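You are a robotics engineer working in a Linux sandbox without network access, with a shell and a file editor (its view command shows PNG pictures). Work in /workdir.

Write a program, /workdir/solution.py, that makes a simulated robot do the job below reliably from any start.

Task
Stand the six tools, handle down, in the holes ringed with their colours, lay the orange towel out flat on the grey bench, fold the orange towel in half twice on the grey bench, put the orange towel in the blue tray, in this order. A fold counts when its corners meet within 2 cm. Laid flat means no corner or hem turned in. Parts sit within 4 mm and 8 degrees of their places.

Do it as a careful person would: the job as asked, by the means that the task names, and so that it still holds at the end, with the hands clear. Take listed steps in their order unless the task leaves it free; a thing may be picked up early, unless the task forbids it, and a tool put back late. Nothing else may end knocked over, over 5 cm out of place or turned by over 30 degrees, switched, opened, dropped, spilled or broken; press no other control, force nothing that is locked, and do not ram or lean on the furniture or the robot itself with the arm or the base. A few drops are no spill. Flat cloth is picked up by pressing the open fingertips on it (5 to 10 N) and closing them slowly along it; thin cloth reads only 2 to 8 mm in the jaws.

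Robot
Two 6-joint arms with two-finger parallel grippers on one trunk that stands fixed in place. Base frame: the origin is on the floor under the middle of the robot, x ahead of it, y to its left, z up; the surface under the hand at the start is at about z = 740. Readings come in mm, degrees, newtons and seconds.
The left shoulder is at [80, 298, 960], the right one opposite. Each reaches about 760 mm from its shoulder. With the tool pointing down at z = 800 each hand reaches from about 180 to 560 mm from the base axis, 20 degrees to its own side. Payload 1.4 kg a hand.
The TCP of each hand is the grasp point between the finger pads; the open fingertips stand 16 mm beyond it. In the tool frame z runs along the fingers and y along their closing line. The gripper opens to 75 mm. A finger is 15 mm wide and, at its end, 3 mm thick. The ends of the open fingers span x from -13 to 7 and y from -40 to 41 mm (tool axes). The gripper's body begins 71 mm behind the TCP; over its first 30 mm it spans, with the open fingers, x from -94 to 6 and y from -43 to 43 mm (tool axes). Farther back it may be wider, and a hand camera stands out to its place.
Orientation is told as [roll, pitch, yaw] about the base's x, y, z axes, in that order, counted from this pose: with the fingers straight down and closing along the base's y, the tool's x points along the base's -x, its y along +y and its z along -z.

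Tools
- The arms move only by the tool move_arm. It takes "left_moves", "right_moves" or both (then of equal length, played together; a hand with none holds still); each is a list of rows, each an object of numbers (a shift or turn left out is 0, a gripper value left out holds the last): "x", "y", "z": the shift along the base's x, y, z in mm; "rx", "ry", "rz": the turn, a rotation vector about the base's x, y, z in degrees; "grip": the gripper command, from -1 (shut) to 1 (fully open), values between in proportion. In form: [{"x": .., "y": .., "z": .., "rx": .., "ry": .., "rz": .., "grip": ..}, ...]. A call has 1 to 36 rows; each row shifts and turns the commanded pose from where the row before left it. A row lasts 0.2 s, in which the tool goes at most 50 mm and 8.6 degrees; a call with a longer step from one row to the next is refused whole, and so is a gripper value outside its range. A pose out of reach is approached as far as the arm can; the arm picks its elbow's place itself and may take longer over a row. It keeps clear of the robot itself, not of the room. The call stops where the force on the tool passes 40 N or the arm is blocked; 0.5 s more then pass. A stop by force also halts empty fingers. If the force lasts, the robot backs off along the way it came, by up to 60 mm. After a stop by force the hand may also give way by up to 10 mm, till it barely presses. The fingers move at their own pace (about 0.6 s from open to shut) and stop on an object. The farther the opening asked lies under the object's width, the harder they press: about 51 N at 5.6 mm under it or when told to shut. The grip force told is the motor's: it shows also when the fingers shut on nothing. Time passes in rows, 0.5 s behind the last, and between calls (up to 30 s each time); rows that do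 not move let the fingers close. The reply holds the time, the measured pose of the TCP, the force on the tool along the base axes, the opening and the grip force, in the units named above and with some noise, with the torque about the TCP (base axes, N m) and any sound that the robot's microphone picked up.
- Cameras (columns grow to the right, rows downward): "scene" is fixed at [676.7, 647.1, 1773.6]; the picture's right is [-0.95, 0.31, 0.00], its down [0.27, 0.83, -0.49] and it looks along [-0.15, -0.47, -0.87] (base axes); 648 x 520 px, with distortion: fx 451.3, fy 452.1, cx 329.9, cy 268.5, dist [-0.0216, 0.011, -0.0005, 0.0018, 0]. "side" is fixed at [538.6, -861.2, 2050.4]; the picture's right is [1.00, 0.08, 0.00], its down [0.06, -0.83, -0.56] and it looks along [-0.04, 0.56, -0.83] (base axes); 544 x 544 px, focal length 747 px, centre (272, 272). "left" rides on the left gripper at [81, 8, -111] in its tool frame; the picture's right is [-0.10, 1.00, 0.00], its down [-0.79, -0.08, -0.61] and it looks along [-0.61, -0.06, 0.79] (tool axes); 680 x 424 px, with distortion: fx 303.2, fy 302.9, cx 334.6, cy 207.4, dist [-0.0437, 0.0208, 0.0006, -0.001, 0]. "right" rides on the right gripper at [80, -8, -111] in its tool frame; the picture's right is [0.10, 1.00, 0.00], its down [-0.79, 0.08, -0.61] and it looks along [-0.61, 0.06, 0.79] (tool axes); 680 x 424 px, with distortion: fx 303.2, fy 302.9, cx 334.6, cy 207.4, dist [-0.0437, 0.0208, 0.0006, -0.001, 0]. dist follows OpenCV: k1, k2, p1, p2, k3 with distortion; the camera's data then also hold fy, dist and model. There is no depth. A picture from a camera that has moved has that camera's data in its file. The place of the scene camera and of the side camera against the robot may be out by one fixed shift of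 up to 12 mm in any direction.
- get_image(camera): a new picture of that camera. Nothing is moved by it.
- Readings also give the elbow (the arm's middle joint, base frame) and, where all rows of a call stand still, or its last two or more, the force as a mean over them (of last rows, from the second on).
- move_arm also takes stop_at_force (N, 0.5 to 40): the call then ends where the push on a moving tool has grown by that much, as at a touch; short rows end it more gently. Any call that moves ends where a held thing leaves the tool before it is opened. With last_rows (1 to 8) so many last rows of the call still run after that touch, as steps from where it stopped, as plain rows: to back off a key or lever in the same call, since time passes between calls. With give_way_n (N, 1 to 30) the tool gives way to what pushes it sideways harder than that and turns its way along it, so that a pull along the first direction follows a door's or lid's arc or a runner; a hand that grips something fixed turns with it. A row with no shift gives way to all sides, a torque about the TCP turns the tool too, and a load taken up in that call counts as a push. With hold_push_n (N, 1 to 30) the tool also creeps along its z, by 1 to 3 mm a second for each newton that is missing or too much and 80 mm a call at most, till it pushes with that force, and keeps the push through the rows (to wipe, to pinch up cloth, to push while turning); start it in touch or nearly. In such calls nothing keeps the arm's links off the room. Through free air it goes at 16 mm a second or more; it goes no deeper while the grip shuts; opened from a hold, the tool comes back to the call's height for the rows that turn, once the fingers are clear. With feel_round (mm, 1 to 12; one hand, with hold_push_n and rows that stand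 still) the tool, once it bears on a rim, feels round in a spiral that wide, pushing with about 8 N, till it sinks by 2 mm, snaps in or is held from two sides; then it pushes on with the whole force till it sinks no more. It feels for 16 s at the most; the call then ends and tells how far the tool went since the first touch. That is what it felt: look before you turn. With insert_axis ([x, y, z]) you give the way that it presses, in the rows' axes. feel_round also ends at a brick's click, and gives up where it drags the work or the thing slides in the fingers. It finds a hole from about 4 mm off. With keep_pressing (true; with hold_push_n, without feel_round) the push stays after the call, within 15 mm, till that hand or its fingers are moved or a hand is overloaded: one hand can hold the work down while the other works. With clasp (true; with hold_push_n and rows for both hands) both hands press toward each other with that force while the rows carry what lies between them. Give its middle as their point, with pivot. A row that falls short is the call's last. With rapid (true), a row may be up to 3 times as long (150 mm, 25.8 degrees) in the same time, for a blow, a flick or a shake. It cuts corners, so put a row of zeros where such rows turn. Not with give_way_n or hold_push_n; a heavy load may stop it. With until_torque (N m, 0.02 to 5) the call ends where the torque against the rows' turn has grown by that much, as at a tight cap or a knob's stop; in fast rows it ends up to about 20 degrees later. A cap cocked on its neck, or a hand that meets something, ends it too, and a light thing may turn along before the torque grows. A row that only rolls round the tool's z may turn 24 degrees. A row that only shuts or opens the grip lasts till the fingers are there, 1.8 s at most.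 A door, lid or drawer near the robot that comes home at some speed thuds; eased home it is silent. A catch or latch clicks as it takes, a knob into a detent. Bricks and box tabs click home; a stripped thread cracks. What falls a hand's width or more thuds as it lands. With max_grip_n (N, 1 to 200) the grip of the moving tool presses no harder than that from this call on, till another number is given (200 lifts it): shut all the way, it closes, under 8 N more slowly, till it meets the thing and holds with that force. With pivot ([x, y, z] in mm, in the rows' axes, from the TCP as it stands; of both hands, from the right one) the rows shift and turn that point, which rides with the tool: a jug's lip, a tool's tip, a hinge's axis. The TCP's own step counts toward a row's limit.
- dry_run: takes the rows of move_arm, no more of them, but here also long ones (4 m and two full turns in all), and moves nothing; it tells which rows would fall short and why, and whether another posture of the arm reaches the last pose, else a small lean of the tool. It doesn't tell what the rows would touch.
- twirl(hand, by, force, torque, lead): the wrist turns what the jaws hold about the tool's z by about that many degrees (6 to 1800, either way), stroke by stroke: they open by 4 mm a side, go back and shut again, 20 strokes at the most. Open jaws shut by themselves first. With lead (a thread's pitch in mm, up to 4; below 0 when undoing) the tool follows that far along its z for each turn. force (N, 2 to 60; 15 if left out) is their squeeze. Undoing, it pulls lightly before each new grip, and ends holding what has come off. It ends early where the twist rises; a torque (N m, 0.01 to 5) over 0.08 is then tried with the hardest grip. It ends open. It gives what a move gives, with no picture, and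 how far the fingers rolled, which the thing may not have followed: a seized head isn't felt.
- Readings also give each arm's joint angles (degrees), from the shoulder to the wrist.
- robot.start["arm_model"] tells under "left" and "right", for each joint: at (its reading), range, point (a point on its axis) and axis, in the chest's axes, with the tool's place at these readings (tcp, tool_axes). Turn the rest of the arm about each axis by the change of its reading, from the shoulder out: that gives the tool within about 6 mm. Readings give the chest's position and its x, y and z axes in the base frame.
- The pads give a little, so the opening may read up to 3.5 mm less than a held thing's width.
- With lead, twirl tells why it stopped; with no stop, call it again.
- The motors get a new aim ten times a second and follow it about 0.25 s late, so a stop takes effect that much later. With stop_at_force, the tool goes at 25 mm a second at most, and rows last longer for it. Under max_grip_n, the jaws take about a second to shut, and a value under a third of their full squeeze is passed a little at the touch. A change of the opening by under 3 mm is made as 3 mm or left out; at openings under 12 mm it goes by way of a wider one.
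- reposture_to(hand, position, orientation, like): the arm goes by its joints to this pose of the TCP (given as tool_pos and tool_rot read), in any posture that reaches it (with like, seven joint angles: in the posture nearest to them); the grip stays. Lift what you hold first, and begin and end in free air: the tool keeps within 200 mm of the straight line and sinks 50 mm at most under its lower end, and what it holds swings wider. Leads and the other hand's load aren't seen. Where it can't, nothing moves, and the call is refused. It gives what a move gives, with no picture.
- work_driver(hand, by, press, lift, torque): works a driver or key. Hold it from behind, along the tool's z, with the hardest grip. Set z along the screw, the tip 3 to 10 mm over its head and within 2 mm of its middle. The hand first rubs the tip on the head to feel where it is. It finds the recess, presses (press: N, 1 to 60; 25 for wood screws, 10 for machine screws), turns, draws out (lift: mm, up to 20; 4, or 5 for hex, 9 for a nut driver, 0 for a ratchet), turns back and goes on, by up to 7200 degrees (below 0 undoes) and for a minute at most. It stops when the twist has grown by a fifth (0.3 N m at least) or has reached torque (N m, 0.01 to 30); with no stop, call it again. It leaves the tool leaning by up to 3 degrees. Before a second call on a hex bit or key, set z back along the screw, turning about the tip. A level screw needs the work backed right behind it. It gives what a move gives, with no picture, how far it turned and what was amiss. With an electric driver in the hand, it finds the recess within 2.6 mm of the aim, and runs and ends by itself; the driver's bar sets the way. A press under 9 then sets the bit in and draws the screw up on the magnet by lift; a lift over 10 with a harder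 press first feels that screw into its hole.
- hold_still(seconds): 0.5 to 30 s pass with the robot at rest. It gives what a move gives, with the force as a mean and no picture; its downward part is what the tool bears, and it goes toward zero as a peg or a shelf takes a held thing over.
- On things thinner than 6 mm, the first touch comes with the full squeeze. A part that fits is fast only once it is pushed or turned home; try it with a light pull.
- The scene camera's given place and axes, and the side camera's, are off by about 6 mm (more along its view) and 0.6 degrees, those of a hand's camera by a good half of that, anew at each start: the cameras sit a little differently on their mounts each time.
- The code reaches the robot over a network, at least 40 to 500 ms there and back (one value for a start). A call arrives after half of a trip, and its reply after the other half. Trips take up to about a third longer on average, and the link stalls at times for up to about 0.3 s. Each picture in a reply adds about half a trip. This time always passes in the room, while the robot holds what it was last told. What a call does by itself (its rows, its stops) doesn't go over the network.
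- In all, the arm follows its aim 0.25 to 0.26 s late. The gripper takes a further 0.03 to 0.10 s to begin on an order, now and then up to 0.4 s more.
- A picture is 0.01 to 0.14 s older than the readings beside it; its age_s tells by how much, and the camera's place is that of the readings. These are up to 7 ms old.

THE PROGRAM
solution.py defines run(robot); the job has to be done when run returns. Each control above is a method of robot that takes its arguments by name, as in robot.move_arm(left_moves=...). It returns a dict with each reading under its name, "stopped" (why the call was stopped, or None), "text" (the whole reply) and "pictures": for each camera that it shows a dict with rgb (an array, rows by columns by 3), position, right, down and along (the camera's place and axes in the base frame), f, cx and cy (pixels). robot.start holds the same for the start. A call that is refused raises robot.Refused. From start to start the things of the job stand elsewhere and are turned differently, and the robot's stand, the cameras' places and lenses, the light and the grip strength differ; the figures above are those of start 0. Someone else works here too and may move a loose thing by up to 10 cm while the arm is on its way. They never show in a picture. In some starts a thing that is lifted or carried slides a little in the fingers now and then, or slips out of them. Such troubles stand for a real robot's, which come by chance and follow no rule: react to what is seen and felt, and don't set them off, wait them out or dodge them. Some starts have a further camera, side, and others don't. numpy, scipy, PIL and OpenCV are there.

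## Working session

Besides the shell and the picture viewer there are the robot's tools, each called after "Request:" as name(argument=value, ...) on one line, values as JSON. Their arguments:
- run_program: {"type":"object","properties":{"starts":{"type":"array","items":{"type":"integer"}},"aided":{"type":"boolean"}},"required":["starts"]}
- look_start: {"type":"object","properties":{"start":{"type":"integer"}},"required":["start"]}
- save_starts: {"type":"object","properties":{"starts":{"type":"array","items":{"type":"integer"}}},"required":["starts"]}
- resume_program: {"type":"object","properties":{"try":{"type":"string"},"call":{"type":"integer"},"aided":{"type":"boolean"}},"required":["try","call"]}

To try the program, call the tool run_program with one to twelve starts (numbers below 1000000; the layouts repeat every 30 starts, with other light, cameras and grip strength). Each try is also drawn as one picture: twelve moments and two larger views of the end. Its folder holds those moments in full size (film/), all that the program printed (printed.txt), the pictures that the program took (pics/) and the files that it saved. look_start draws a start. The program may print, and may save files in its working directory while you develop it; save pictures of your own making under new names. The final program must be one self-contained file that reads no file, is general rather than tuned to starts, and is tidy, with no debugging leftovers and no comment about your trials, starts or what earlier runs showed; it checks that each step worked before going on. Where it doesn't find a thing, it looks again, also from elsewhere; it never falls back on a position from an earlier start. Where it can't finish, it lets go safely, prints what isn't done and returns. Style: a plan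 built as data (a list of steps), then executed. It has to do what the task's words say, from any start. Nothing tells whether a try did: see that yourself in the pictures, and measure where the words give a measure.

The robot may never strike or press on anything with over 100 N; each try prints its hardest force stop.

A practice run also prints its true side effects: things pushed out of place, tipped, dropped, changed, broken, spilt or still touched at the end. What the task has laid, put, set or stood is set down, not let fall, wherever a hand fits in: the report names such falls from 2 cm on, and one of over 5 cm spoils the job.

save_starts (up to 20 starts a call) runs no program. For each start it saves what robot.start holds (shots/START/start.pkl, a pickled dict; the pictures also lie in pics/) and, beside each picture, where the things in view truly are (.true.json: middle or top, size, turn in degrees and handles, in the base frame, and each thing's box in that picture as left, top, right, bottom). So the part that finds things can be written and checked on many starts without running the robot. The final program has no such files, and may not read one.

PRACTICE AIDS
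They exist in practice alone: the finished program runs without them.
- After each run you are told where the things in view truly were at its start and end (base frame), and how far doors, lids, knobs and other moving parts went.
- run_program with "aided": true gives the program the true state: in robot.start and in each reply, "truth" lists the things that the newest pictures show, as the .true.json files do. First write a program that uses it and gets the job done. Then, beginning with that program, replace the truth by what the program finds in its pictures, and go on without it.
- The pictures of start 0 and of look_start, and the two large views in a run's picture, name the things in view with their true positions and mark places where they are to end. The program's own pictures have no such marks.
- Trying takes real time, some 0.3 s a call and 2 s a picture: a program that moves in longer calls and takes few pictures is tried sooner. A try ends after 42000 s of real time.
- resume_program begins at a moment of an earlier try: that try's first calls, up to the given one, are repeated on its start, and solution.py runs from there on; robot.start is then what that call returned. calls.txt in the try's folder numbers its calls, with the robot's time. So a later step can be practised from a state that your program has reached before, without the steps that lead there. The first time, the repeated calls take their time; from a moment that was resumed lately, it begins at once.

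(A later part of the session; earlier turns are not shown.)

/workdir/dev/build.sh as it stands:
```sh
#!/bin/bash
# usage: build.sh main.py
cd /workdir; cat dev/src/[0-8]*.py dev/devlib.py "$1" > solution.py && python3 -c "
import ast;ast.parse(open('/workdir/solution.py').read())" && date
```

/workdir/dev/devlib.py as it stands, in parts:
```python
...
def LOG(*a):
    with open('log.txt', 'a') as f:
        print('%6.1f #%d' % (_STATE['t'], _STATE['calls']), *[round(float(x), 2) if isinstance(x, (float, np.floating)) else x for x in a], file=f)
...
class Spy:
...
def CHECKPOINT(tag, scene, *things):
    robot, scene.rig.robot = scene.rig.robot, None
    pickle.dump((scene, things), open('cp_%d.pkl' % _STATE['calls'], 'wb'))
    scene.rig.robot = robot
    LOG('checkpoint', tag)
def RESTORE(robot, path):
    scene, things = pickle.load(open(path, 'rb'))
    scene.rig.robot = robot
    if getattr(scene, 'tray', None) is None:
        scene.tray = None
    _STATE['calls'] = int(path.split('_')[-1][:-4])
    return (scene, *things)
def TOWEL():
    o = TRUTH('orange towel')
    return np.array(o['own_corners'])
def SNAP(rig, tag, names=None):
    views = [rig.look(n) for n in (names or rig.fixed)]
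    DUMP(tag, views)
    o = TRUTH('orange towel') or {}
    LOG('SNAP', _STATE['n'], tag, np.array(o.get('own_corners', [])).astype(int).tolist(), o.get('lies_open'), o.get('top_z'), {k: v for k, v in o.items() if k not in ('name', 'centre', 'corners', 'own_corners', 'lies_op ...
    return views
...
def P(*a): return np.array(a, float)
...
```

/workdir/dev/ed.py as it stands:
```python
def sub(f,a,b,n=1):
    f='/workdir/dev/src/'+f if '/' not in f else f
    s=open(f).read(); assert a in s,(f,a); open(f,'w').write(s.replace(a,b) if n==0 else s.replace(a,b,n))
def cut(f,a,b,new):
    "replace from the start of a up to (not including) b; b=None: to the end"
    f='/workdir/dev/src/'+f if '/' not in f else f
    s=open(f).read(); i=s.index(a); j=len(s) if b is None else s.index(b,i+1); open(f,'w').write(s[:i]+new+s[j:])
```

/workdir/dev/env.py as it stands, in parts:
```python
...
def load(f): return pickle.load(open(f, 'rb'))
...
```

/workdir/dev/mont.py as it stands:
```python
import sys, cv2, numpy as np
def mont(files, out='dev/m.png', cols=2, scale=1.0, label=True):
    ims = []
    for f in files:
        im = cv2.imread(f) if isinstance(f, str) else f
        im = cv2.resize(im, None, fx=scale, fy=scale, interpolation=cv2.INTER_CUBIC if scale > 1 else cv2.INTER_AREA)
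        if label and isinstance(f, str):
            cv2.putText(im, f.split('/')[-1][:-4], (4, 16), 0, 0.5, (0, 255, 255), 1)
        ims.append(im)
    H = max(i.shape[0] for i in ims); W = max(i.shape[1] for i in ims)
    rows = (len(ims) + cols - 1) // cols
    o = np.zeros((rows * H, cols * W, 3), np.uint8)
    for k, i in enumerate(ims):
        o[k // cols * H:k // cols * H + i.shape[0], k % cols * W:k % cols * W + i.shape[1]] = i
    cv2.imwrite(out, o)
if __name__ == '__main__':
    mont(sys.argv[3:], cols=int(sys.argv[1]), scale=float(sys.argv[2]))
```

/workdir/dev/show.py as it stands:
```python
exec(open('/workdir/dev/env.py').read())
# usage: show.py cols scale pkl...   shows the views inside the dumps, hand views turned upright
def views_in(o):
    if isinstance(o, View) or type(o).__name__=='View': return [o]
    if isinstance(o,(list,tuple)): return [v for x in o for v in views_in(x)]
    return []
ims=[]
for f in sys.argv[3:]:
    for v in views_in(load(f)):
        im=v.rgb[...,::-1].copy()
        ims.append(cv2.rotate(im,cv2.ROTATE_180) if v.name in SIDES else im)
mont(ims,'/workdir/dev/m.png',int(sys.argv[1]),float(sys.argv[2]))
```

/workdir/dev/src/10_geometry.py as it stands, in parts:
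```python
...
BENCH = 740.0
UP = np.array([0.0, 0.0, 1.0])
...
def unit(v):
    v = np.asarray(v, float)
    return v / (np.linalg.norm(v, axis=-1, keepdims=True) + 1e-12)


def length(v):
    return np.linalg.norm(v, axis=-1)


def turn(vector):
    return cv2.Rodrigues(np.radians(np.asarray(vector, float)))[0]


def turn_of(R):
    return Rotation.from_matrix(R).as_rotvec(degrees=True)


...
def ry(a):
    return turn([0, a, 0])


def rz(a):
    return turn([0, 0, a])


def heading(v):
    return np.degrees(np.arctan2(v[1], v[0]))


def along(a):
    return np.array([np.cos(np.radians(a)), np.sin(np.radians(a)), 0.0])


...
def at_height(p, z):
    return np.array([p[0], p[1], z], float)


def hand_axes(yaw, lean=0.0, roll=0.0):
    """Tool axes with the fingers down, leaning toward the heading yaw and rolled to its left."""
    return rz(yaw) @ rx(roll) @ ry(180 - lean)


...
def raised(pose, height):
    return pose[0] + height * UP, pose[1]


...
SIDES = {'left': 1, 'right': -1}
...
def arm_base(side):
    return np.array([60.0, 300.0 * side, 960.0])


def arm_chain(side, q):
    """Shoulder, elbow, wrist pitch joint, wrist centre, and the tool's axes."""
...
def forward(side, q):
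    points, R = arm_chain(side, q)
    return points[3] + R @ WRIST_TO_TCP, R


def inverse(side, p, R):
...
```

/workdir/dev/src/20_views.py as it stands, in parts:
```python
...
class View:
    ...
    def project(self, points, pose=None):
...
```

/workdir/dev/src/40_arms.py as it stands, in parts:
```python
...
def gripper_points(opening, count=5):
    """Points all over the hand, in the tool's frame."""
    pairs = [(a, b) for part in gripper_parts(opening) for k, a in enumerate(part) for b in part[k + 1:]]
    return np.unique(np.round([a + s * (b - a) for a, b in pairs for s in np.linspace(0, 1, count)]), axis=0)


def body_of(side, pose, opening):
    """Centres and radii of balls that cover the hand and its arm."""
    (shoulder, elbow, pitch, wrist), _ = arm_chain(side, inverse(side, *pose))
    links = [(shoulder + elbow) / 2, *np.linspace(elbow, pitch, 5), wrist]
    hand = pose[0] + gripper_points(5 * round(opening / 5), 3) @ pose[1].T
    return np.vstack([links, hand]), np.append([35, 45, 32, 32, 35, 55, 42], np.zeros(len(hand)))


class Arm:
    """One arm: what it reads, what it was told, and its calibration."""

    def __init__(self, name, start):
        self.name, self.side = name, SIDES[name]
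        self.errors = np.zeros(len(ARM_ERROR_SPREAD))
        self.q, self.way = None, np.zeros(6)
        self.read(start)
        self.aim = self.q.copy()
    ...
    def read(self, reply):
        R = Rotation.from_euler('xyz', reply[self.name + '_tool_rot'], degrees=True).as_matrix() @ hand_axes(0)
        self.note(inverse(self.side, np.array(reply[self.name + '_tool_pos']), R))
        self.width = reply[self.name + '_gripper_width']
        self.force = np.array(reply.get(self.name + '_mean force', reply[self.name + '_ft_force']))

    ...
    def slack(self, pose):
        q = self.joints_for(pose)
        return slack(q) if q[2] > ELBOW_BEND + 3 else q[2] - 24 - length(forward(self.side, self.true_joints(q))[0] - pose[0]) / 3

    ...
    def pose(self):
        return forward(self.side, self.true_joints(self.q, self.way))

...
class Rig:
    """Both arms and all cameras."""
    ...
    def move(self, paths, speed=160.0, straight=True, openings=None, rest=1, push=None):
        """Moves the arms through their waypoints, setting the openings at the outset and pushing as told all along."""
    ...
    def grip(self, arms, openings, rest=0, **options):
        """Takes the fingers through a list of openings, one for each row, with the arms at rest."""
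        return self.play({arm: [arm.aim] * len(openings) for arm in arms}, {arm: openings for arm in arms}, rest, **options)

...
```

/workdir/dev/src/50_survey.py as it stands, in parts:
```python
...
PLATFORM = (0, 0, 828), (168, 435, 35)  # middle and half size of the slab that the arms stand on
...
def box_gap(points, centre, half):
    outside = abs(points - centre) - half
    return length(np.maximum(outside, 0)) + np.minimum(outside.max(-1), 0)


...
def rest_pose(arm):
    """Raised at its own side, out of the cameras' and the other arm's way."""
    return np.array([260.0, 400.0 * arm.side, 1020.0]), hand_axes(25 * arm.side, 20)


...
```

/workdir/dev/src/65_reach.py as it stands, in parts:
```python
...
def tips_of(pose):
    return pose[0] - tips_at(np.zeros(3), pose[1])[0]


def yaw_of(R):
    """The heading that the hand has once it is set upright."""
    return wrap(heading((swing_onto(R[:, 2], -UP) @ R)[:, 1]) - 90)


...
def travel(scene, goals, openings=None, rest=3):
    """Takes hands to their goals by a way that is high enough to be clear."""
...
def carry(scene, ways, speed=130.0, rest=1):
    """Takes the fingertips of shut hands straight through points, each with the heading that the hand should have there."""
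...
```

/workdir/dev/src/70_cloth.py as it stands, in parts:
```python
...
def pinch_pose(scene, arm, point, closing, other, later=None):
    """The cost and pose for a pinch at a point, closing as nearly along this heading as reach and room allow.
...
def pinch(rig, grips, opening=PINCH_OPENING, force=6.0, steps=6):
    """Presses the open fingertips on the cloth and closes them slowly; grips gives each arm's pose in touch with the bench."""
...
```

View /workdir/dev/m.png

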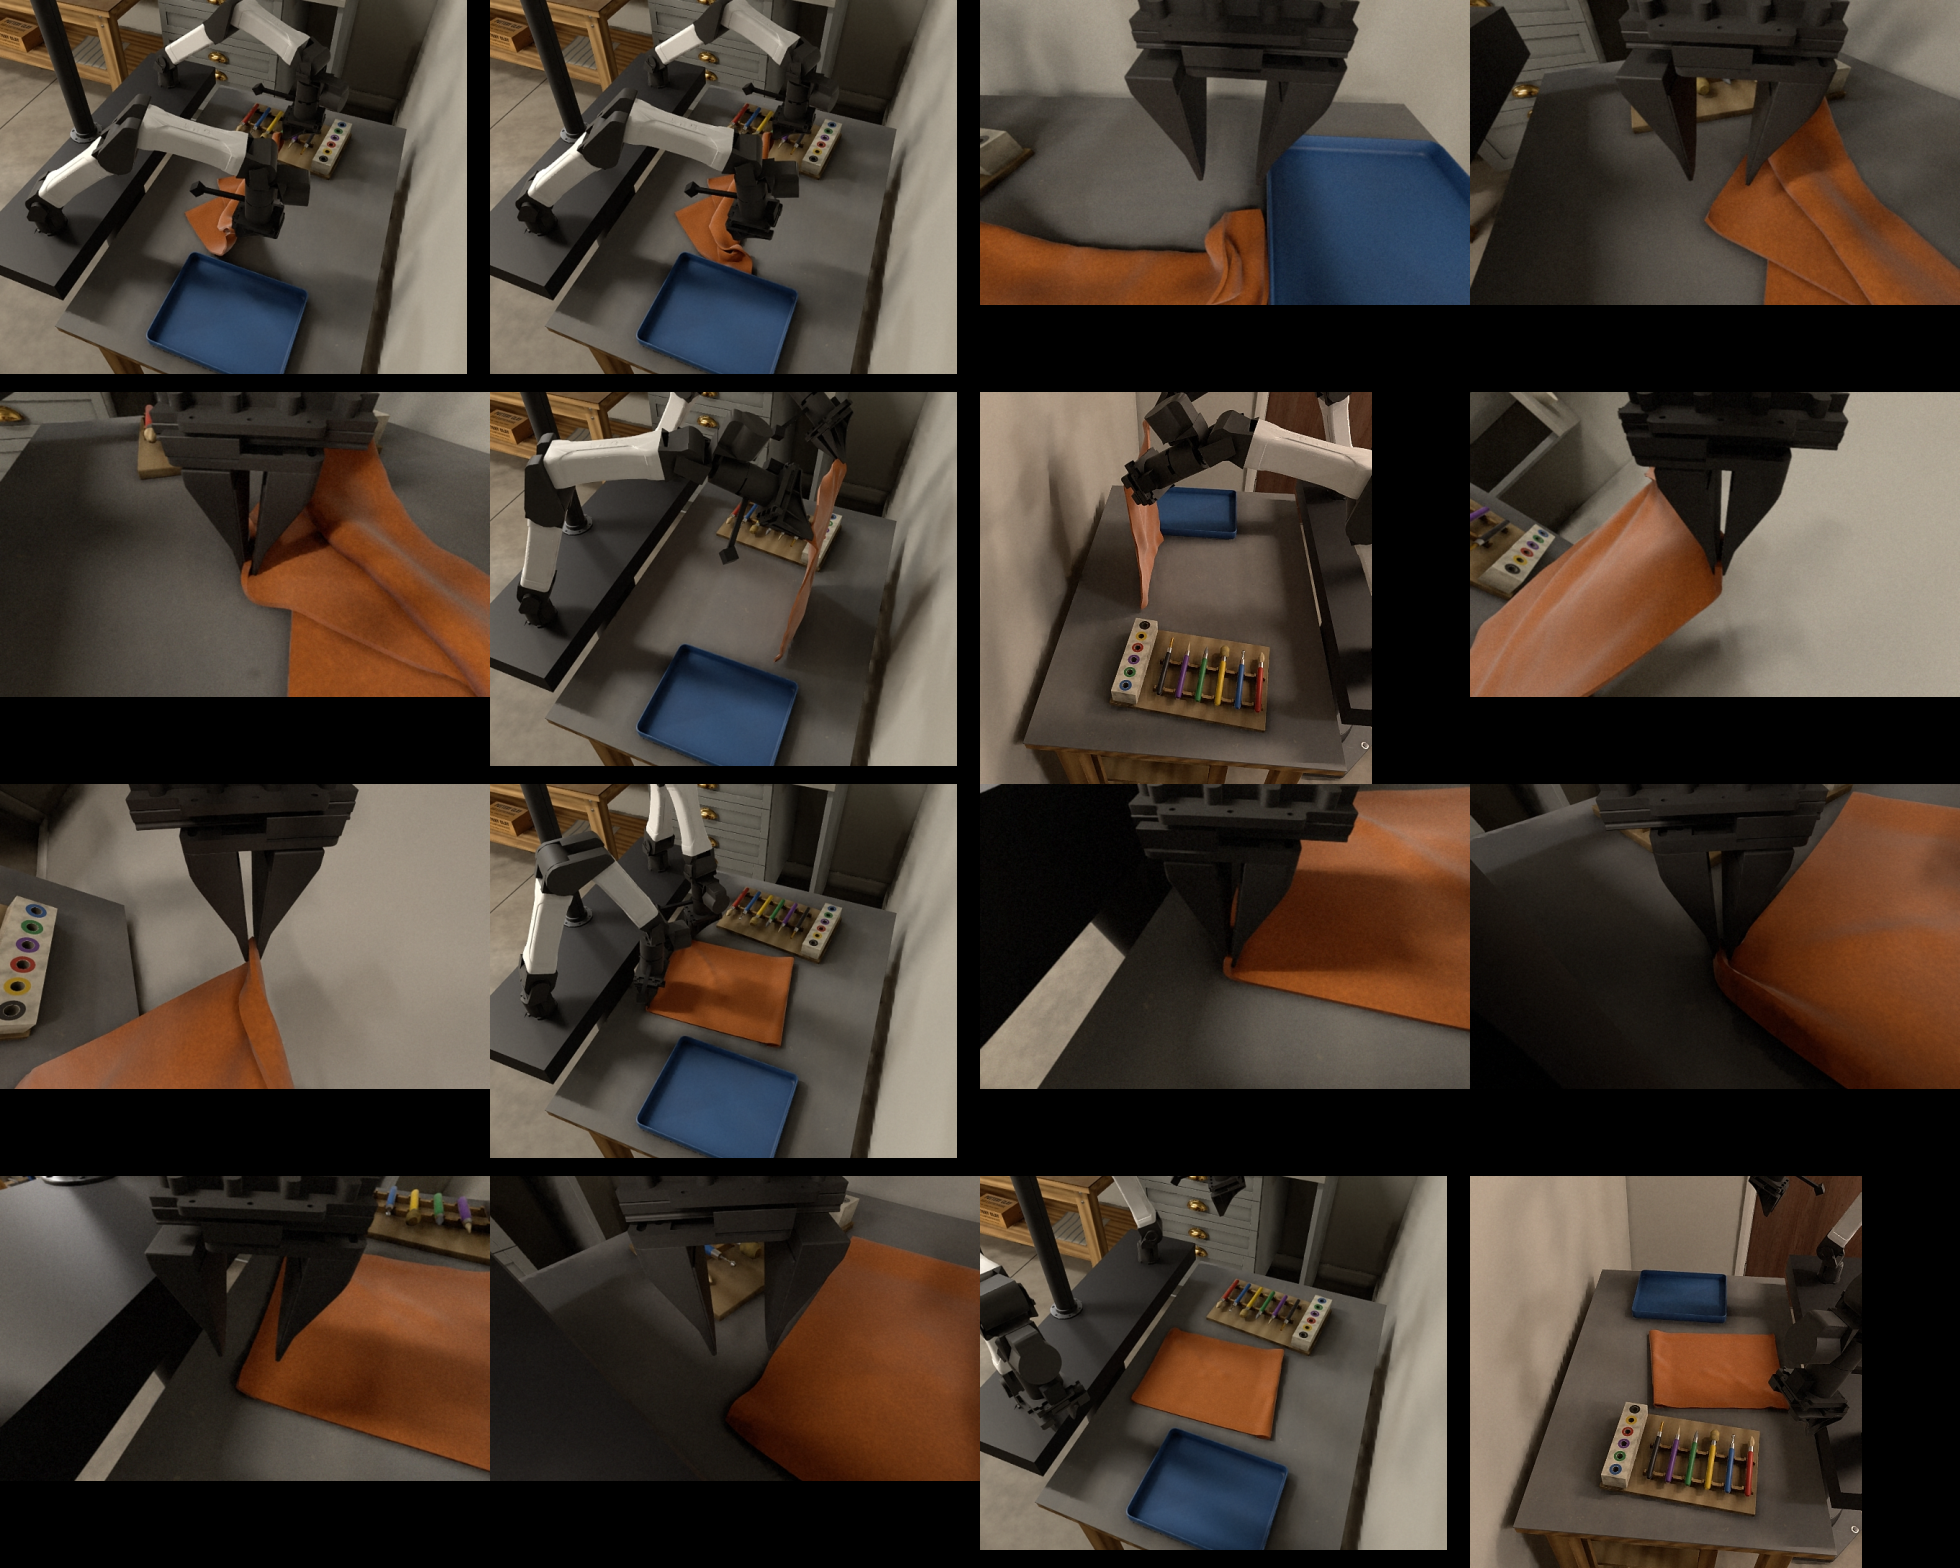

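```bash
cd /workdir; cat > dev/t4.py <<'EOF'

def run(robot):
    robot = Spy(robot)
    scene, = RESTORE(robot, '/workdir/runs/016_start6/cp_91.pkl'); rig = scene.rig; L, R = rig.left, rig.right
    carry(scene, {L: [(P(690, 138, 1165), 70)], R: [(P(690, -138, 1165), 70)]}, rest=4)
    SNAP(rig, 'far', ['scene'])
    carry(scene, {L: [(P(590, 138, 1105), 70), (P(270, 138, 775), 50), (P(238, 138, 750), 45)], R: [(P(590, -138, 1105), 70), (P(270, -138, 775), 95), (P(238, -138, 750), 100)]}, speed=110, rest=2)
    rig.grip([L, R], [35], rest=2)
    carry(scene, {a: [(tips_of(a.pose) + [0, 10 * a.side, 70], yaw_of(a.pose[1]))] for a in (L, R)}, rest=2)
    travel(scene, {a: rest_pose(a) for a in (L, R)})
    SNAP(rig, 'flat')
    CHECKPOINT('flat', scene)
    c = TOWEL()
    grips = {}
    for arm, k, n1, n2 in ((L, 3, 0, 2), (R, 2, 1, 3)):
        inward = heading(unit(c[n1] - c[k]) + unit(c[n2] - c[k]))
        cost, grips[arm] = pinch_pose(scene, arm, at_height(c[k] + 14 * along(inward), BENCH), inward, None)
        LOG(inward, cost, yaw_of(grips[arm][1]))
    travel(scene, {a: raised(p, 60) for a, p in grips.items()})
    SNAP(rig, 'hover', ['left', 'right'])
    pinch(rig, grips, steps=2)
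    SNAP(rig, 'shut', ['left', 'right'])
    ways = {}
    for arm, k, n in ((L, 3, 0), (R, 2, 1)):
        a = tips_of(grips[arm]); u = unit((c[k] - c[n]) * [1, 1, 0]); b = at_height(a - u * (length(c[k] - c[n]) - 2 * 12), BENCH + 12)
        y = yaw_of(grips[arm][1])
        ways[arm] = [(a + s * (b - a) + h * UP, y - arm.side * t) for s, h, t in ((0.04, 35, 0), (0.25, 100, 20), (0.5, 130, 40), (0.8, 85, 60), (0.97, 25, 70), (1, 0, 70))]
    carry(scene, ways, speed=100, rest=2)
    SNAP(rig, 'down', ['scene', 'left', 'right'])
    rig.grip([L, R], [35], rest=2)
    carry(scene, {a: [(tips_of(a.pose) + [0, 10 * a.side, 70], yaw_of(a.pose[1]))] for a in (L, R)}, rest=2)
    SNAP(rig, 'off', ['left', 'right'])
    travel(scene, {a: rest_pose(a) for a in (L, R)})
    SNAP(rig, 'half')
    CHECKPOINT('half', scene)
EOF
dev/build.sh dev/t4.py
```

```text
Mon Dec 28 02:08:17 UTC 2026
```

Request:
resume_program(try="runs/016_start6", call=91, aided=true)

```text
start 6: the program ran to its end; ended at 207 s after 30 calls; force stops 0; side effects: none; picture: runs/017_start6/film.png
truly, at the start (base frame, mm): tool stand middle [601.0, 297.0, 772.0], turned -96.0 degrees; red mop brush middle [318.0, 330.0, 770.0], turned -6.0 degrees; blue ball stylus middle [361.0, 327.0, 770.0], turned -6.0 degrees; yellow sponge stick middle [403.0, 322.0, 770.0], turned -6.0 degrees; green rubber shaper middle [447.0, 320.0, 770.0], turned -6.0 degrees; purple liner brush middle [489.0, 312.0, 770.0], turned -6.0 degrees; black hole punch middle [532.0, 307.0, 770.0], turned -6.0 degrees; orange towel middle [459.0, 23.0, 762.0], its own corners [[385.0, 69.0, 743.0], [453.0, -39.0, 745.0], [578.0, -75.0, 747.0], [444.0, 84.0, 764.0]], 30% lying open; grey bench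 top [480.0, 15.0, 740.0], turned -90.0 degrees; blue tray top [511.0, -317.0, 744.0], turned -91.0 degrees; tool board middle [466.0, 312.0, 754.0], turned -96.0 degrees
truly, at the end (base frame, mm): tool stand middle [601.0, 297.0, 772.0], turned -96.0 degrees; red mop brush middle [318.0, 330.0, 770.0], turned -6.0 degrees; blue ball stylus middle [361.0, 327.0, 770.0], turned -6.0 degrees; yellow sponge stick middle [403.0, 322.0, 770.0], turned -6.0 degrees; green rubber shaper middle [447.0, 320.0, 770.0], turned -6.0 degrees; purple liner brush middle [489.0, 312.0, 770.0], turned -6.0 degrees; black hole punch middle [532.0, 307.0, 770.0], turned -6.0 degrees; orange towel middle [418.0, 0.0, 743.0], its own corners [[206.0, 138.0, 743.0], [224.0, -154.0, 751.0], [633.0, -134.0, 743.0], [609.0, 156.0, 751.0]], 99% lying open; grey bench top [480.0, 15.0, 740.0], turned -90.0 degrees; blue tray top [511.0, -317.0, 744.0], turned -91.0 degrees; tool board middle [466.0, 312.0, 754.0], turned -96.0 degrees; blue tray middle [511.0, -317.0, 755.0], turned -91.0 degrees
```

```bash
cd /workdir; cut -c1-300 runs/017_start6/log.txt; python3 dev/show.py 4 0.72 runs/017_start6/d00[2-5]*.pkl
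```

```text
 159.2 #91    carry {'l': [(70, 72, 29, 171)], 'r': [(70, 72, 15, 164)]}
 161.5 #93 SNAP 1 far [[687, 128, 1161], [672, -145, 1172], [639, -149, 780], [682, 134, 782]] 0.1 1189.0 {}
 161.5 #93    carry {'l': [(70, 56, 25, 174), (70, 40, 11, 167), (66, 24, 14, 174), (62, 8, 10, 175), (58, 0, 19, 157), (54, 0, 38, 113), (50, 0, 37, 45), (45, 0, 30, 12)], 'r': [(71, 64, 33, 178), (70, 48, 21, 174), (75, 32, 26, 180), (80, 16, 21, 180), (85, 0, 17, 137), (90, 0, 37, 71), (95, 0, 42
 172.0 #96    carry {'l': [(45, 0, 33, 48)], 'r': [(99, 0, 37, 37)]}
 173.6 #97    travel 70 9.71 27.71
 179.5 #100 SNAP 2 flat [[206, 138, 743], [220, -150, 752], [632, -137, 743], [605, 157, 750]] 0.99 752.0 {}
 179.5 #100 checkpoint flat
 179.5 #100 -131.02 48.8 -1.02
 179.5 #100 138.53 11.2 48.53
 179.5 #100    travel 70 12.37 30.37
 184.6 #103 SNAP 3 hover [[206, 138, 743], [220, -150, 752], [632, -137, 743], [605, 157, 750]] 0.99 752.0 {}
 189.8 #107   press [-2.  -2.1 -0.4] [-0.5  0.2  7.8] [-4.9 -0.5 -5.2] [-5.6 -1.7  5.1]
 196.4 #108   REPLY {'stopped': 'stopped in row 2 (left hand): the held thing left the tool; the commanded pose is now the measured one'}
 196.4 #108   shut [ 0.4 -7.9  1.5] [-1.5 -0.1  8.7] 12.2 [-9.4  5.9 -3.6] [-3.1 -0.2  5.5] 12.8
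 196.4 #110 SNAP 4 shut [[206, 138, 743], [224, -154, 751], [620, -122, 742], [603, 136, 763]] 0.97 763.0 {}
 196.4 #110    carry {'l': [(-1, 16, 19, 39), (-21, 8, 24, 93), (-41, 0, 20, 134), (-51, 0, 31, 125), (-61, 0, 39, 105), (-71, 0, 40, 21), (-71, 0, 37, 10)], 'r': [(49, 24, 28, 51), (69, 8, 21, 72), (89, 0, 21, 106), (99, 0, 32, 85), (109, 0, 40, 70), (119, 16, 38, 14), (120, 17, 37, 10)]}
 203.3 #111   REPLY {'left hand out of reach, approached as far as the arm can': 'row 29 (row 29: the arm would meet the other arm; short by 9.0 mm and 1.0 degrees)'}
 203.3 #114 SNAP 5 down [[206, 138, 743], [224, -154, 751], [633, -134, 743], [609, 156, 751]] 0.99 751.0 {}
 204.9 #115    carry {'l': [(-68, 0, 36, 77)], 'r': [(117, 0, 38, 59)]}
 206.1 #116   REPLY {'stopped': 'stopped in row 3 (left hand): the arm was blocked (arm near the other arm); the commanded pose is now the measured one', 'left hand out of reach, approached as far as the arm can': 'row 3 (row 3: the arm would meet the other arm; short by 21.0 mm and 1.0 degrees)', '
 206.1 #118 SNAP 6 off [[206, 138, 743], [224, -154, 751], [633, -134, 743], [609, 156, 751]] 0.99 751.0 {}
 206.1 #118    travel 70 0.86 18.86
 207.2 #119   REPLY {'left hand out of reach, approached as far as the arm can': 'row 1 (row 1: the arm would meet the other arm; short by 4.0 mm and 1.0 degrees)', 'right hand out of reach, approached as far as the arm can': 'row 1 (row 1: the arm would meet the other arm; short by 16.0 mm and 2.0 
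 207.2 #121 SNAP 7 half [[206, 138, 743], [224, -154, 751], [633, -134, 743], [609, 156, 751]] 0.99 751.0 {}
 207.2 #121 checkpoint half
```

View /workdir/dev/m.png

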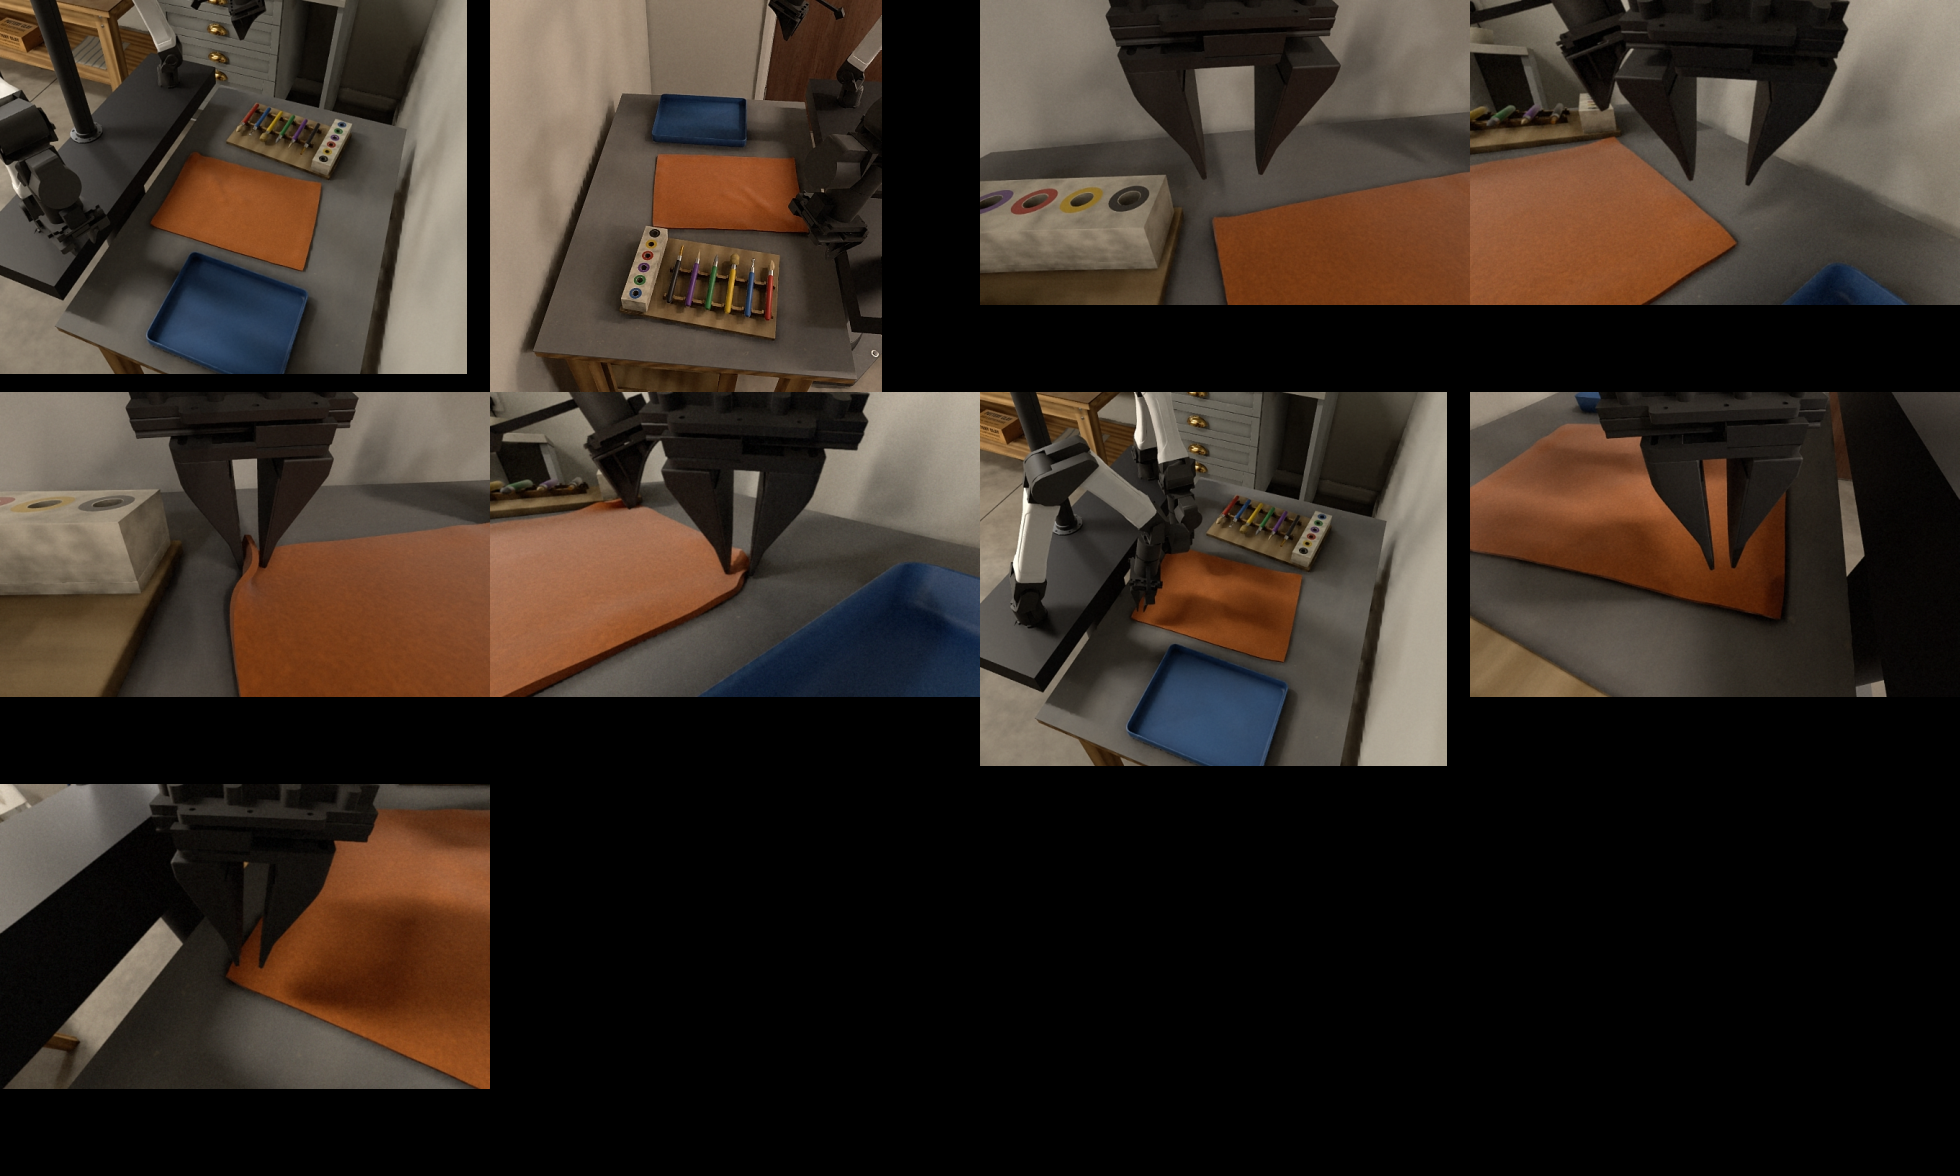

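```bash
cd /workdir; cat > dev/c4.py <<'EOF'
exec(open('/workdir/dev/env.py').read())
ims=[]
for run,cp,d in (('016_start6','cp_91','d005_edge'),('017_start6','cp_121','d007_half'),('016_start6','cp_79','d002_let')):
    scene,_=load(f'/workdir/runs/{run}/{cp}.pkl')
    for v in load(f'/workdir/runs/{run}/{d}.pkl')[:2]:
        if v.name in SIDES: continue
        im=cv2.resize(np.clip((v.rgb[...,::-1]/255.)**0.55*255,0,255).astype(np.uint8),None,fx=2,fy=2,interpolation=cv2.INTER_CUBIC)
        for arm in scene.rig.arms.values():
            c,r=body_of(arm.side,arm.pose,arm.width); uv=v.project(c)*2; dep=(c-v.pose[0])@v.pose[1][:,2]
            for p,rr,dd in zip(uv,r,dep): cv2.circle(im,tuple(p.astype(int)),int(rr*2*v.focal[0]/dd),(0,255,0) if arm.side>0 else (0,0,255),1)
        ims.append(im[:760,:1000] if v.name=='scene' else im[:760,88:])
    print(scene.rig.left.pose[0],scene.rig.right.pose[0],scene.rig.left.q,scene.rig.right.q)
mont(ims[:4],'/workdir/dev/m.png',2,1)
EOF
python3 dev/c4.py
```

```text
[ 606.3  137.9 1146.9] [ 604.6 -137.7 1153.6] [-10.1  28.5  52.9  43.9   6.7 -81.6] [ 20.9  24.3  58.9  33.7   3.1 -54. ]
[263.9 126.7 827.6] [ 252.8 -146.5  812.9] [-43.5  16.3 122.5  39.9   1.9  25.5] [ 48.7  25.1 118.2  54.    1.  -68.5]
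[480.  179.3 875.9] [ 496.2 -159.5  874.5] [-14.1  52.   53.1  75.4   1.3 -13.1] [15.9 47.7 59.4 65.4 -0.9 14. ]
```

View /workdir/dev/m.png

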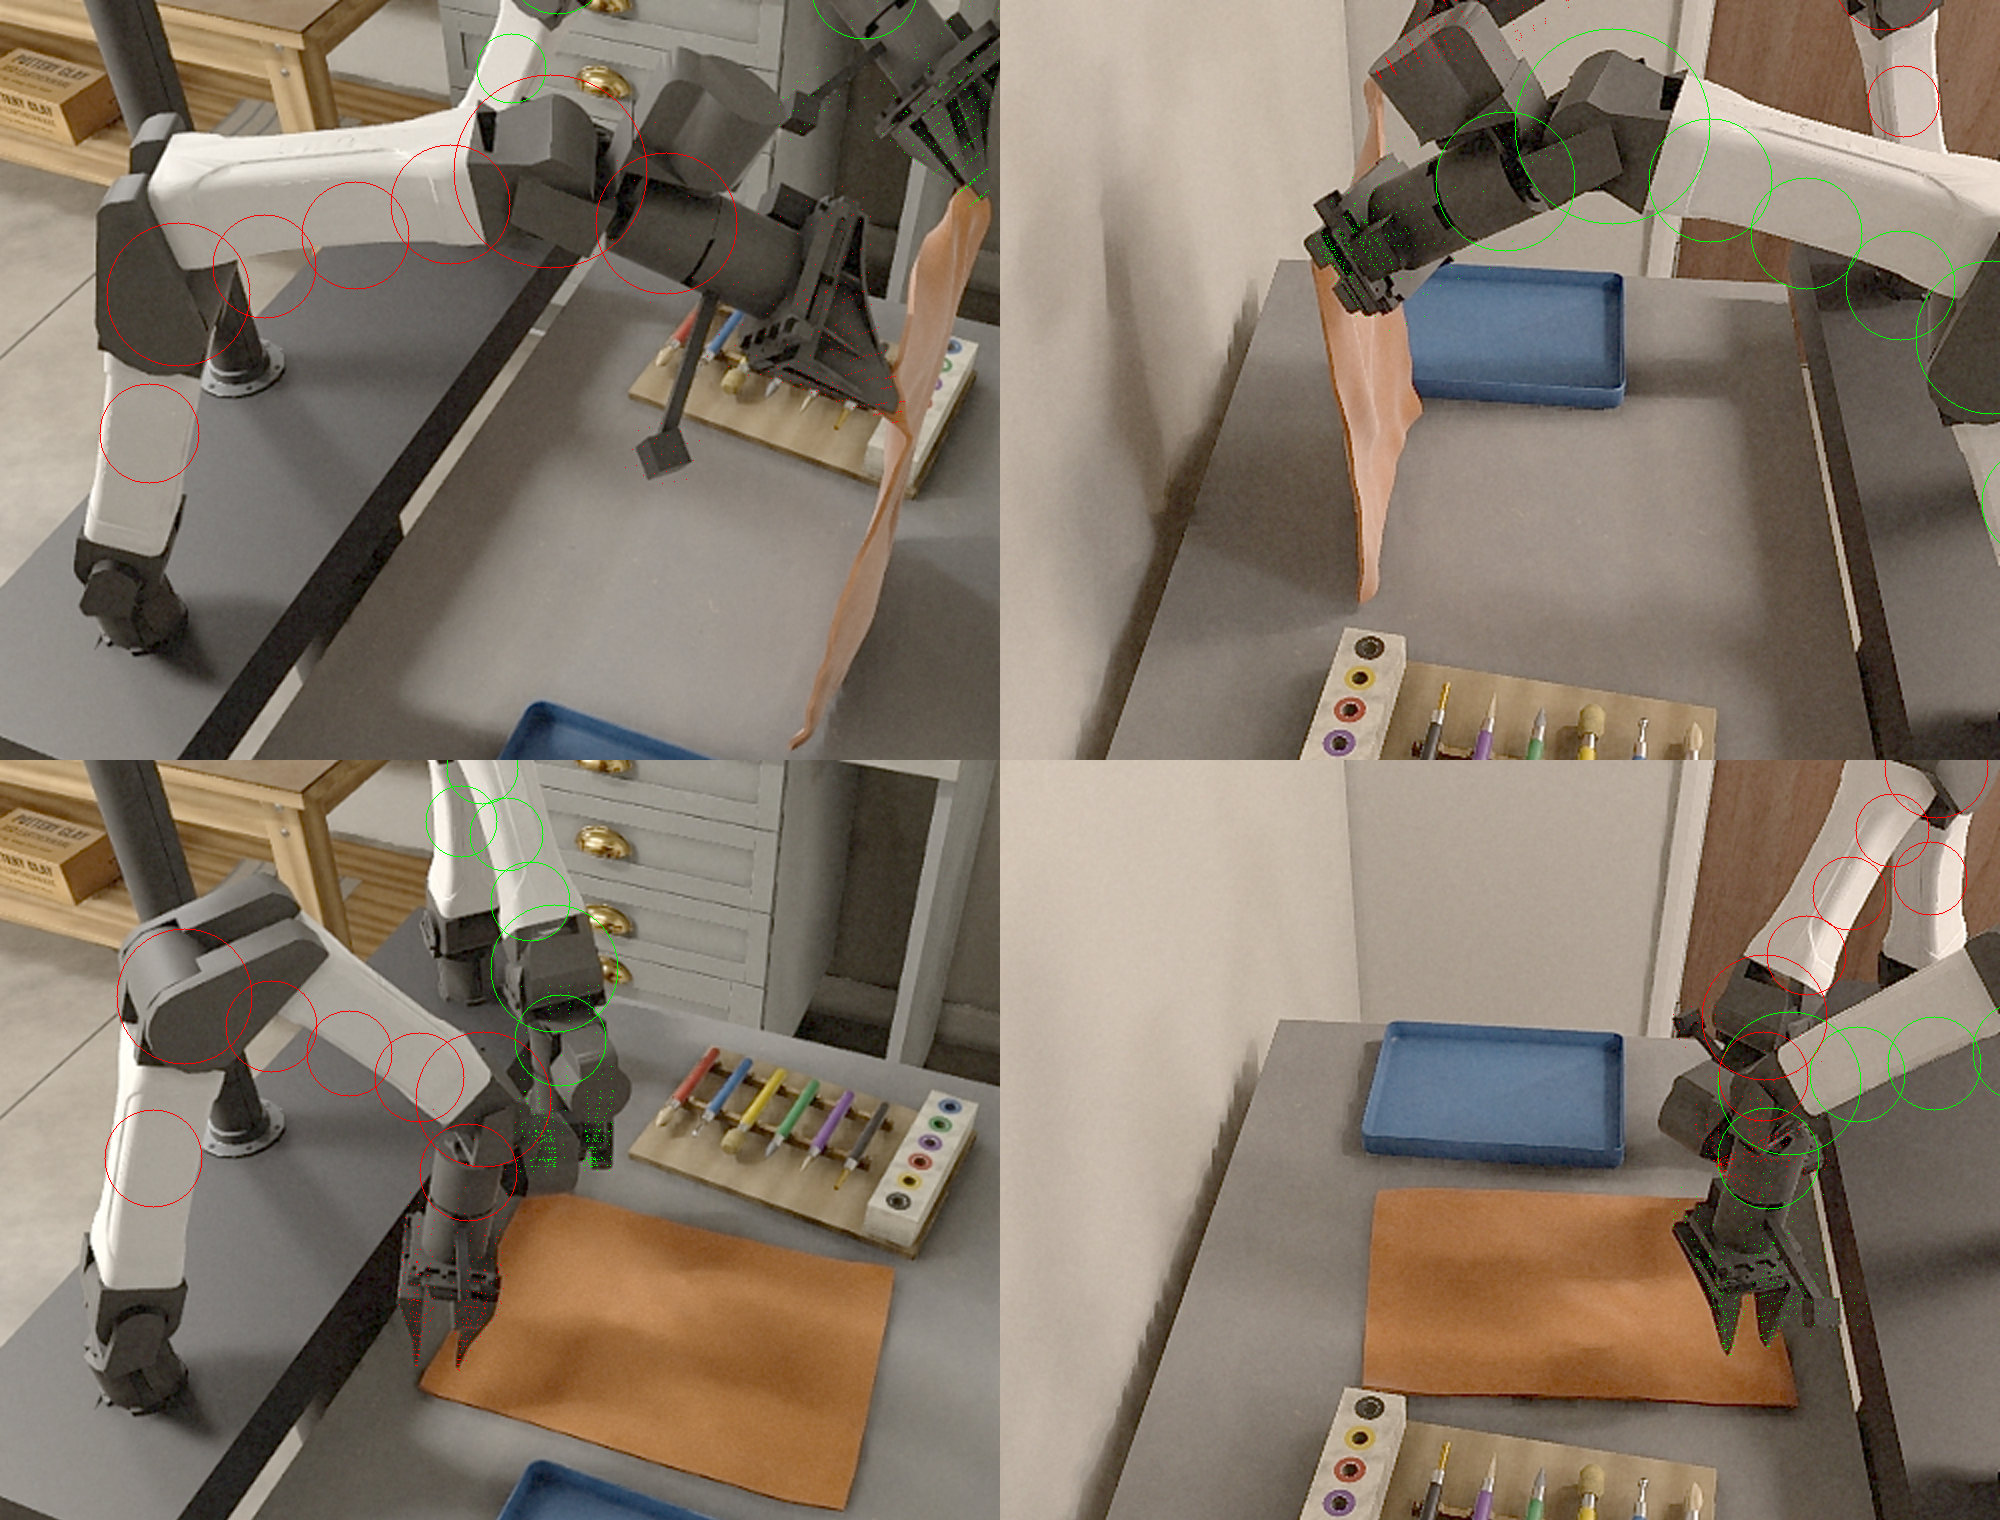

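```bash
cd /workdir; python3 - <<'EOF'
import sys; sys.path.insert(0,'dev')
from ed import *
cut('40_arms.py','def body_of','class Arm','''def body_of(side, pose, opening):
    """Centres and radii of balls that cover the hand and its arm."""
    q = inverse(side, *pose)
    (shoulder, elbow, pitch, wrist), _ = arm_chain(side, q)
    crook = elbow + rz(q[0]) @ ry(q[1] + q[2]) @ [-60, 0, 0]
    motor = wrist + rz(q[0]) @ ry(q[1:4].sum()) @ [-66, 0, 0]
    links = [(shoulder + elbow) / 2, elbow, *np.linspace(crook, pitch, 5), wrist, motor]
    hand = pose[0] + gripper_points(5 * round(opening / 5), 3) @ pose[1].T
    return np.vstack([links, hand]), np.append([35, 45, 40, 36, 36, 38, 50, 42, 46], np.zeros(len(hand)))


''')
EOF
cat > dev/t5.py <<'EOF'

def run(robot):
    robot = Spy(robot)
    rig = Rig(robot); L, R = rig.left, rig.right
    rig.move({arm: [rest_pose(arm)] for arm in rig.arms.values()}, straight=False, openings={L: 40, R: 40}, rest=3)
    rng = np.random.default_rng(1); out = []
    def dist(a, b):
        (c, r), (d, s) = body_of(1, a, 40), body_of(-1, b, 40)
        return (cdist(c, d) - r[:, None] - s).min()
    while len(out) < 400:
        mid = np.array([rng.uniform(330, 480), rng.uniform(-130, 130), 800]); d = along(rng.uniform(0, 180)) * rng.uniform(60, 140)
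        poses = {arm: (mid + arm.side * d + [0, 0, rng.uniform(0, 40)], turn(rng.normal(0, 10, 3)) @ hand_axes(arm.side * rng.uniform(-130, 60), rng.uniform(-10, 30))) for arm in (L, R)}
        if min(slack(inverse(a.side, *p)) for a, p in poses.items()) < 5 or not -25 < dist(poses[L], poses[R]) < 50: continue
        if min((box_gap(body_of(a.side, p, 40)[0], *PLATFORM) - body_of(a.side, p, 40)[1]).min() for a, p in poses.items()) < 10: continue
        rows = {}
        for arm, goal in poses.items():
            now = forward(arm.side, arm.aim)
            m1 = np.array([400, 250 * arm.side, 950]), hand_axes(-20 * arm.side, 25); m2 = arm_base(arm.side) + rz(25 * arm.side) @ (goal[0] - arm_base(arm.side)) + [0, 0, 30], rz(25 * arm.side) @ goal[1]
            rows[arm.name + '_moves'] = [dict(zip(('x', 'y', 'z', 'rx', 'ry', 'rz'), np.append(b[0] - a[0], turn_of(b[1] @ a[1].T)).tolist())) for a, b in ((now, m1), (m1, m2), (m2, goal))]
        out.append((poses[L], poses[R], robot._r.dry_run(**rows)['text'][:600]))
    pickle.dump(out, open('probe.pkl', 'wb'))
EOF
dev/build.sh dev/t5.py
```

```text
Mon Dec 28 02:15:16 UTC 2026
```

Request:
resume_program(try="runs/014_start6", call=0)

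```text
refused: call: 1 to 261 in that try
```

Request:
resume_program(try="runs/014_start6", call=1)

```text
start 6: the program crashed; ended at 4 s after 0 calls; force stops 0; side effects: none; picture: runs/018_start6/film.png
truly, at the start (base frame, mm): tool stand middle [601.0, 297.0, 772.0], turned -96.0 degrees; red mop brush middle [318.0, 330.0, 770.0], turned -6.0 degrees; blue ball stylus middle [361.0, 327.0, 770.0], turned -6.0 degrees; yellow sponge stick middle [403.0, 322.0, 770.0], turned -6.0 degrees; green rubber shaper middle [447.0, 320.0, 770.0], turned -6.0 degrees; purple liner brush middle [489.0, 312.0, 770.0], turned -6.0 degrees; black hole punch middle [532.0, 307.0, 770.0], turned -6.0 degrees; orange towel middle [459.0, 23.0, 762.0], its own corners [[385.0, 69.0, 743.0], [453.0, -39.0, 745.0], [578.0, -75.0, 747.0], [444.0, 84.0, 764.0]], 30% lying open; grey bench top [480.0, 15.0, 740.0], turned -90.0 degrees; blue tray top [511.0, -317.0, 744.0], turned -91.0 degrees; tool board middle [466.0, 312.0, 754.0], turned -96.0 degrees
truly, at the end (base frame, mm): tool stand middle [601.0, 297.0, 772.0], turned -96.0 degrees; red mop brush middle [318.0, 330.0, 770.0], turned -6.0 degrees; blue ball stylus middle [361.0, 327.0, 770.0], turned -6.0 degrees; yellow sponge stick middle [403.0, 322.0, 770.0], turned -6.0 degrees; green rubber shaper middle [447.0, 320.0, 770.0], turned -6.0 degrees; purple liner brush middle [489.0, 312.0, 770.0], turned -6.0 degrees; black hole punch middle [532.0, 307.0, 770.0], turned -6.0 degrees; orange towel middle [459.0, 23.0, 762.0], its own corners [[385.0, 69.0, 743.0], [453.0, -39.0, 745.0], [578.0, -75.0, 747.0], [444.0, 84.0, 764.0]], 30% lying open; grey bench top [480.0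, 15.0, 740.0], turned -90.0 degrees; blue tray top [511.0, -317.0, 744.0], turned -91.0 degrees; tool board middle [466.0, 312.0, 754.0], turned -96.0 degrees; blue tray middle [511.0, -317.0, 755.0], turned -91.0 degrees
Traceback (most recent call last):
  File "solution.py", line 1546, in run
    rig = Rig(robot); L, R = rig.left, rig.right
  File "solution.py", line 613, in __init__
    self.arms = {name: Arm(name, robot.start) for name in SIDES}
                       ~~~^^^^^^^^^^^^^^^^^^^
  File "solution.py", line 526, in __init__
    C, axes = camera_pose(start['pictures'][name])
                          ~~~~~~~~~~~~~~~~~^^^^^^
KeyError: 'left'
```

Request:
run_program(starts=[6])

```text
start 6: the program ran to its end; ended at 24 s after 401 calls; force stops 0; side effects: none; picture: runs/019_start6/film.png
truly, at the start (base frame, mm): tool stand middle [601.0, 297.0, 772.0], turned -96.0 degrees; red mop brush middle [318.0, 330.0, 770.0], turned -6.0 degrees; blue ball stylus middle [361.0, 327.0, 770.0], turned -6.0 degrees; yellow sponge stick middle [403.0, 322.0, 770.0], turned -6.0 degrees; green rubber shaper middle [447.0, 320.0, 770.0], turned -6.0 degrees; purple liner brush middle [489.0, 312.0, 770.0], turned -6.0 degrees; black hole punch middle [532.0, 307.0, 770.0], turned -6.0 degrees; orange towel middle [459.0, 23.0, 762.0], its own corners [[385.0, 69.0, 743.0], [453.0, -39.0, 745.0], [578.0, -75.0, 747.0], [444.0, 84.0, 764.0]], 30% lying open; grey bench top [480.0, 15.0, 740.0], turned -90.0 degrees; blue tray top [511.0, -317.0, 744.0], turned -91.0 degrees; tool board middle [466.0, 312.0, 754.0], turned -96.0 degrees
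truly, at the end (base frame, mm): tool stand middle [601.0, 297.0, 772.0], turned -96.0 degrees; red mop brush middle [318.0, 330.0, 770.0], turned -6.0 degrees; blue ball stylus middle [361.0, 327.0, 770.0], turned -6.0 degrees; yellow sponge stick middle [403.0, 322.0, 770.0], turned -6.0 degrees; green rubber shaper middle [447.0, 320.0, 770.0], turned -6.0 degrees; purple liner brush middle [489.0, 312.0, 770.0], turned -6.0 degrees; black hole punch middle [532.0, 307.0, 770.0], turned -6.0 degrees; orange towel middle [459.0, 23.0, 762.0], its own corners [[385.0, 69.0, 743.0], [453.0, -39.0, 745.0], [578.0, -75.0, 747.0], [444.0, 84.0, 764.0]], 30% lying open; grey bench top [480.0, 15.0, 740.0], turned -90.0 degrees; blue tray top [511.0, -317.0, 744.0], turned -91.0 degrees; tool board middle [466.0, 312.0, 754.0], turned -96.0 degrees; blue tray middle [511.0, -317.0, 755.0], turned -91.0 degrees
```

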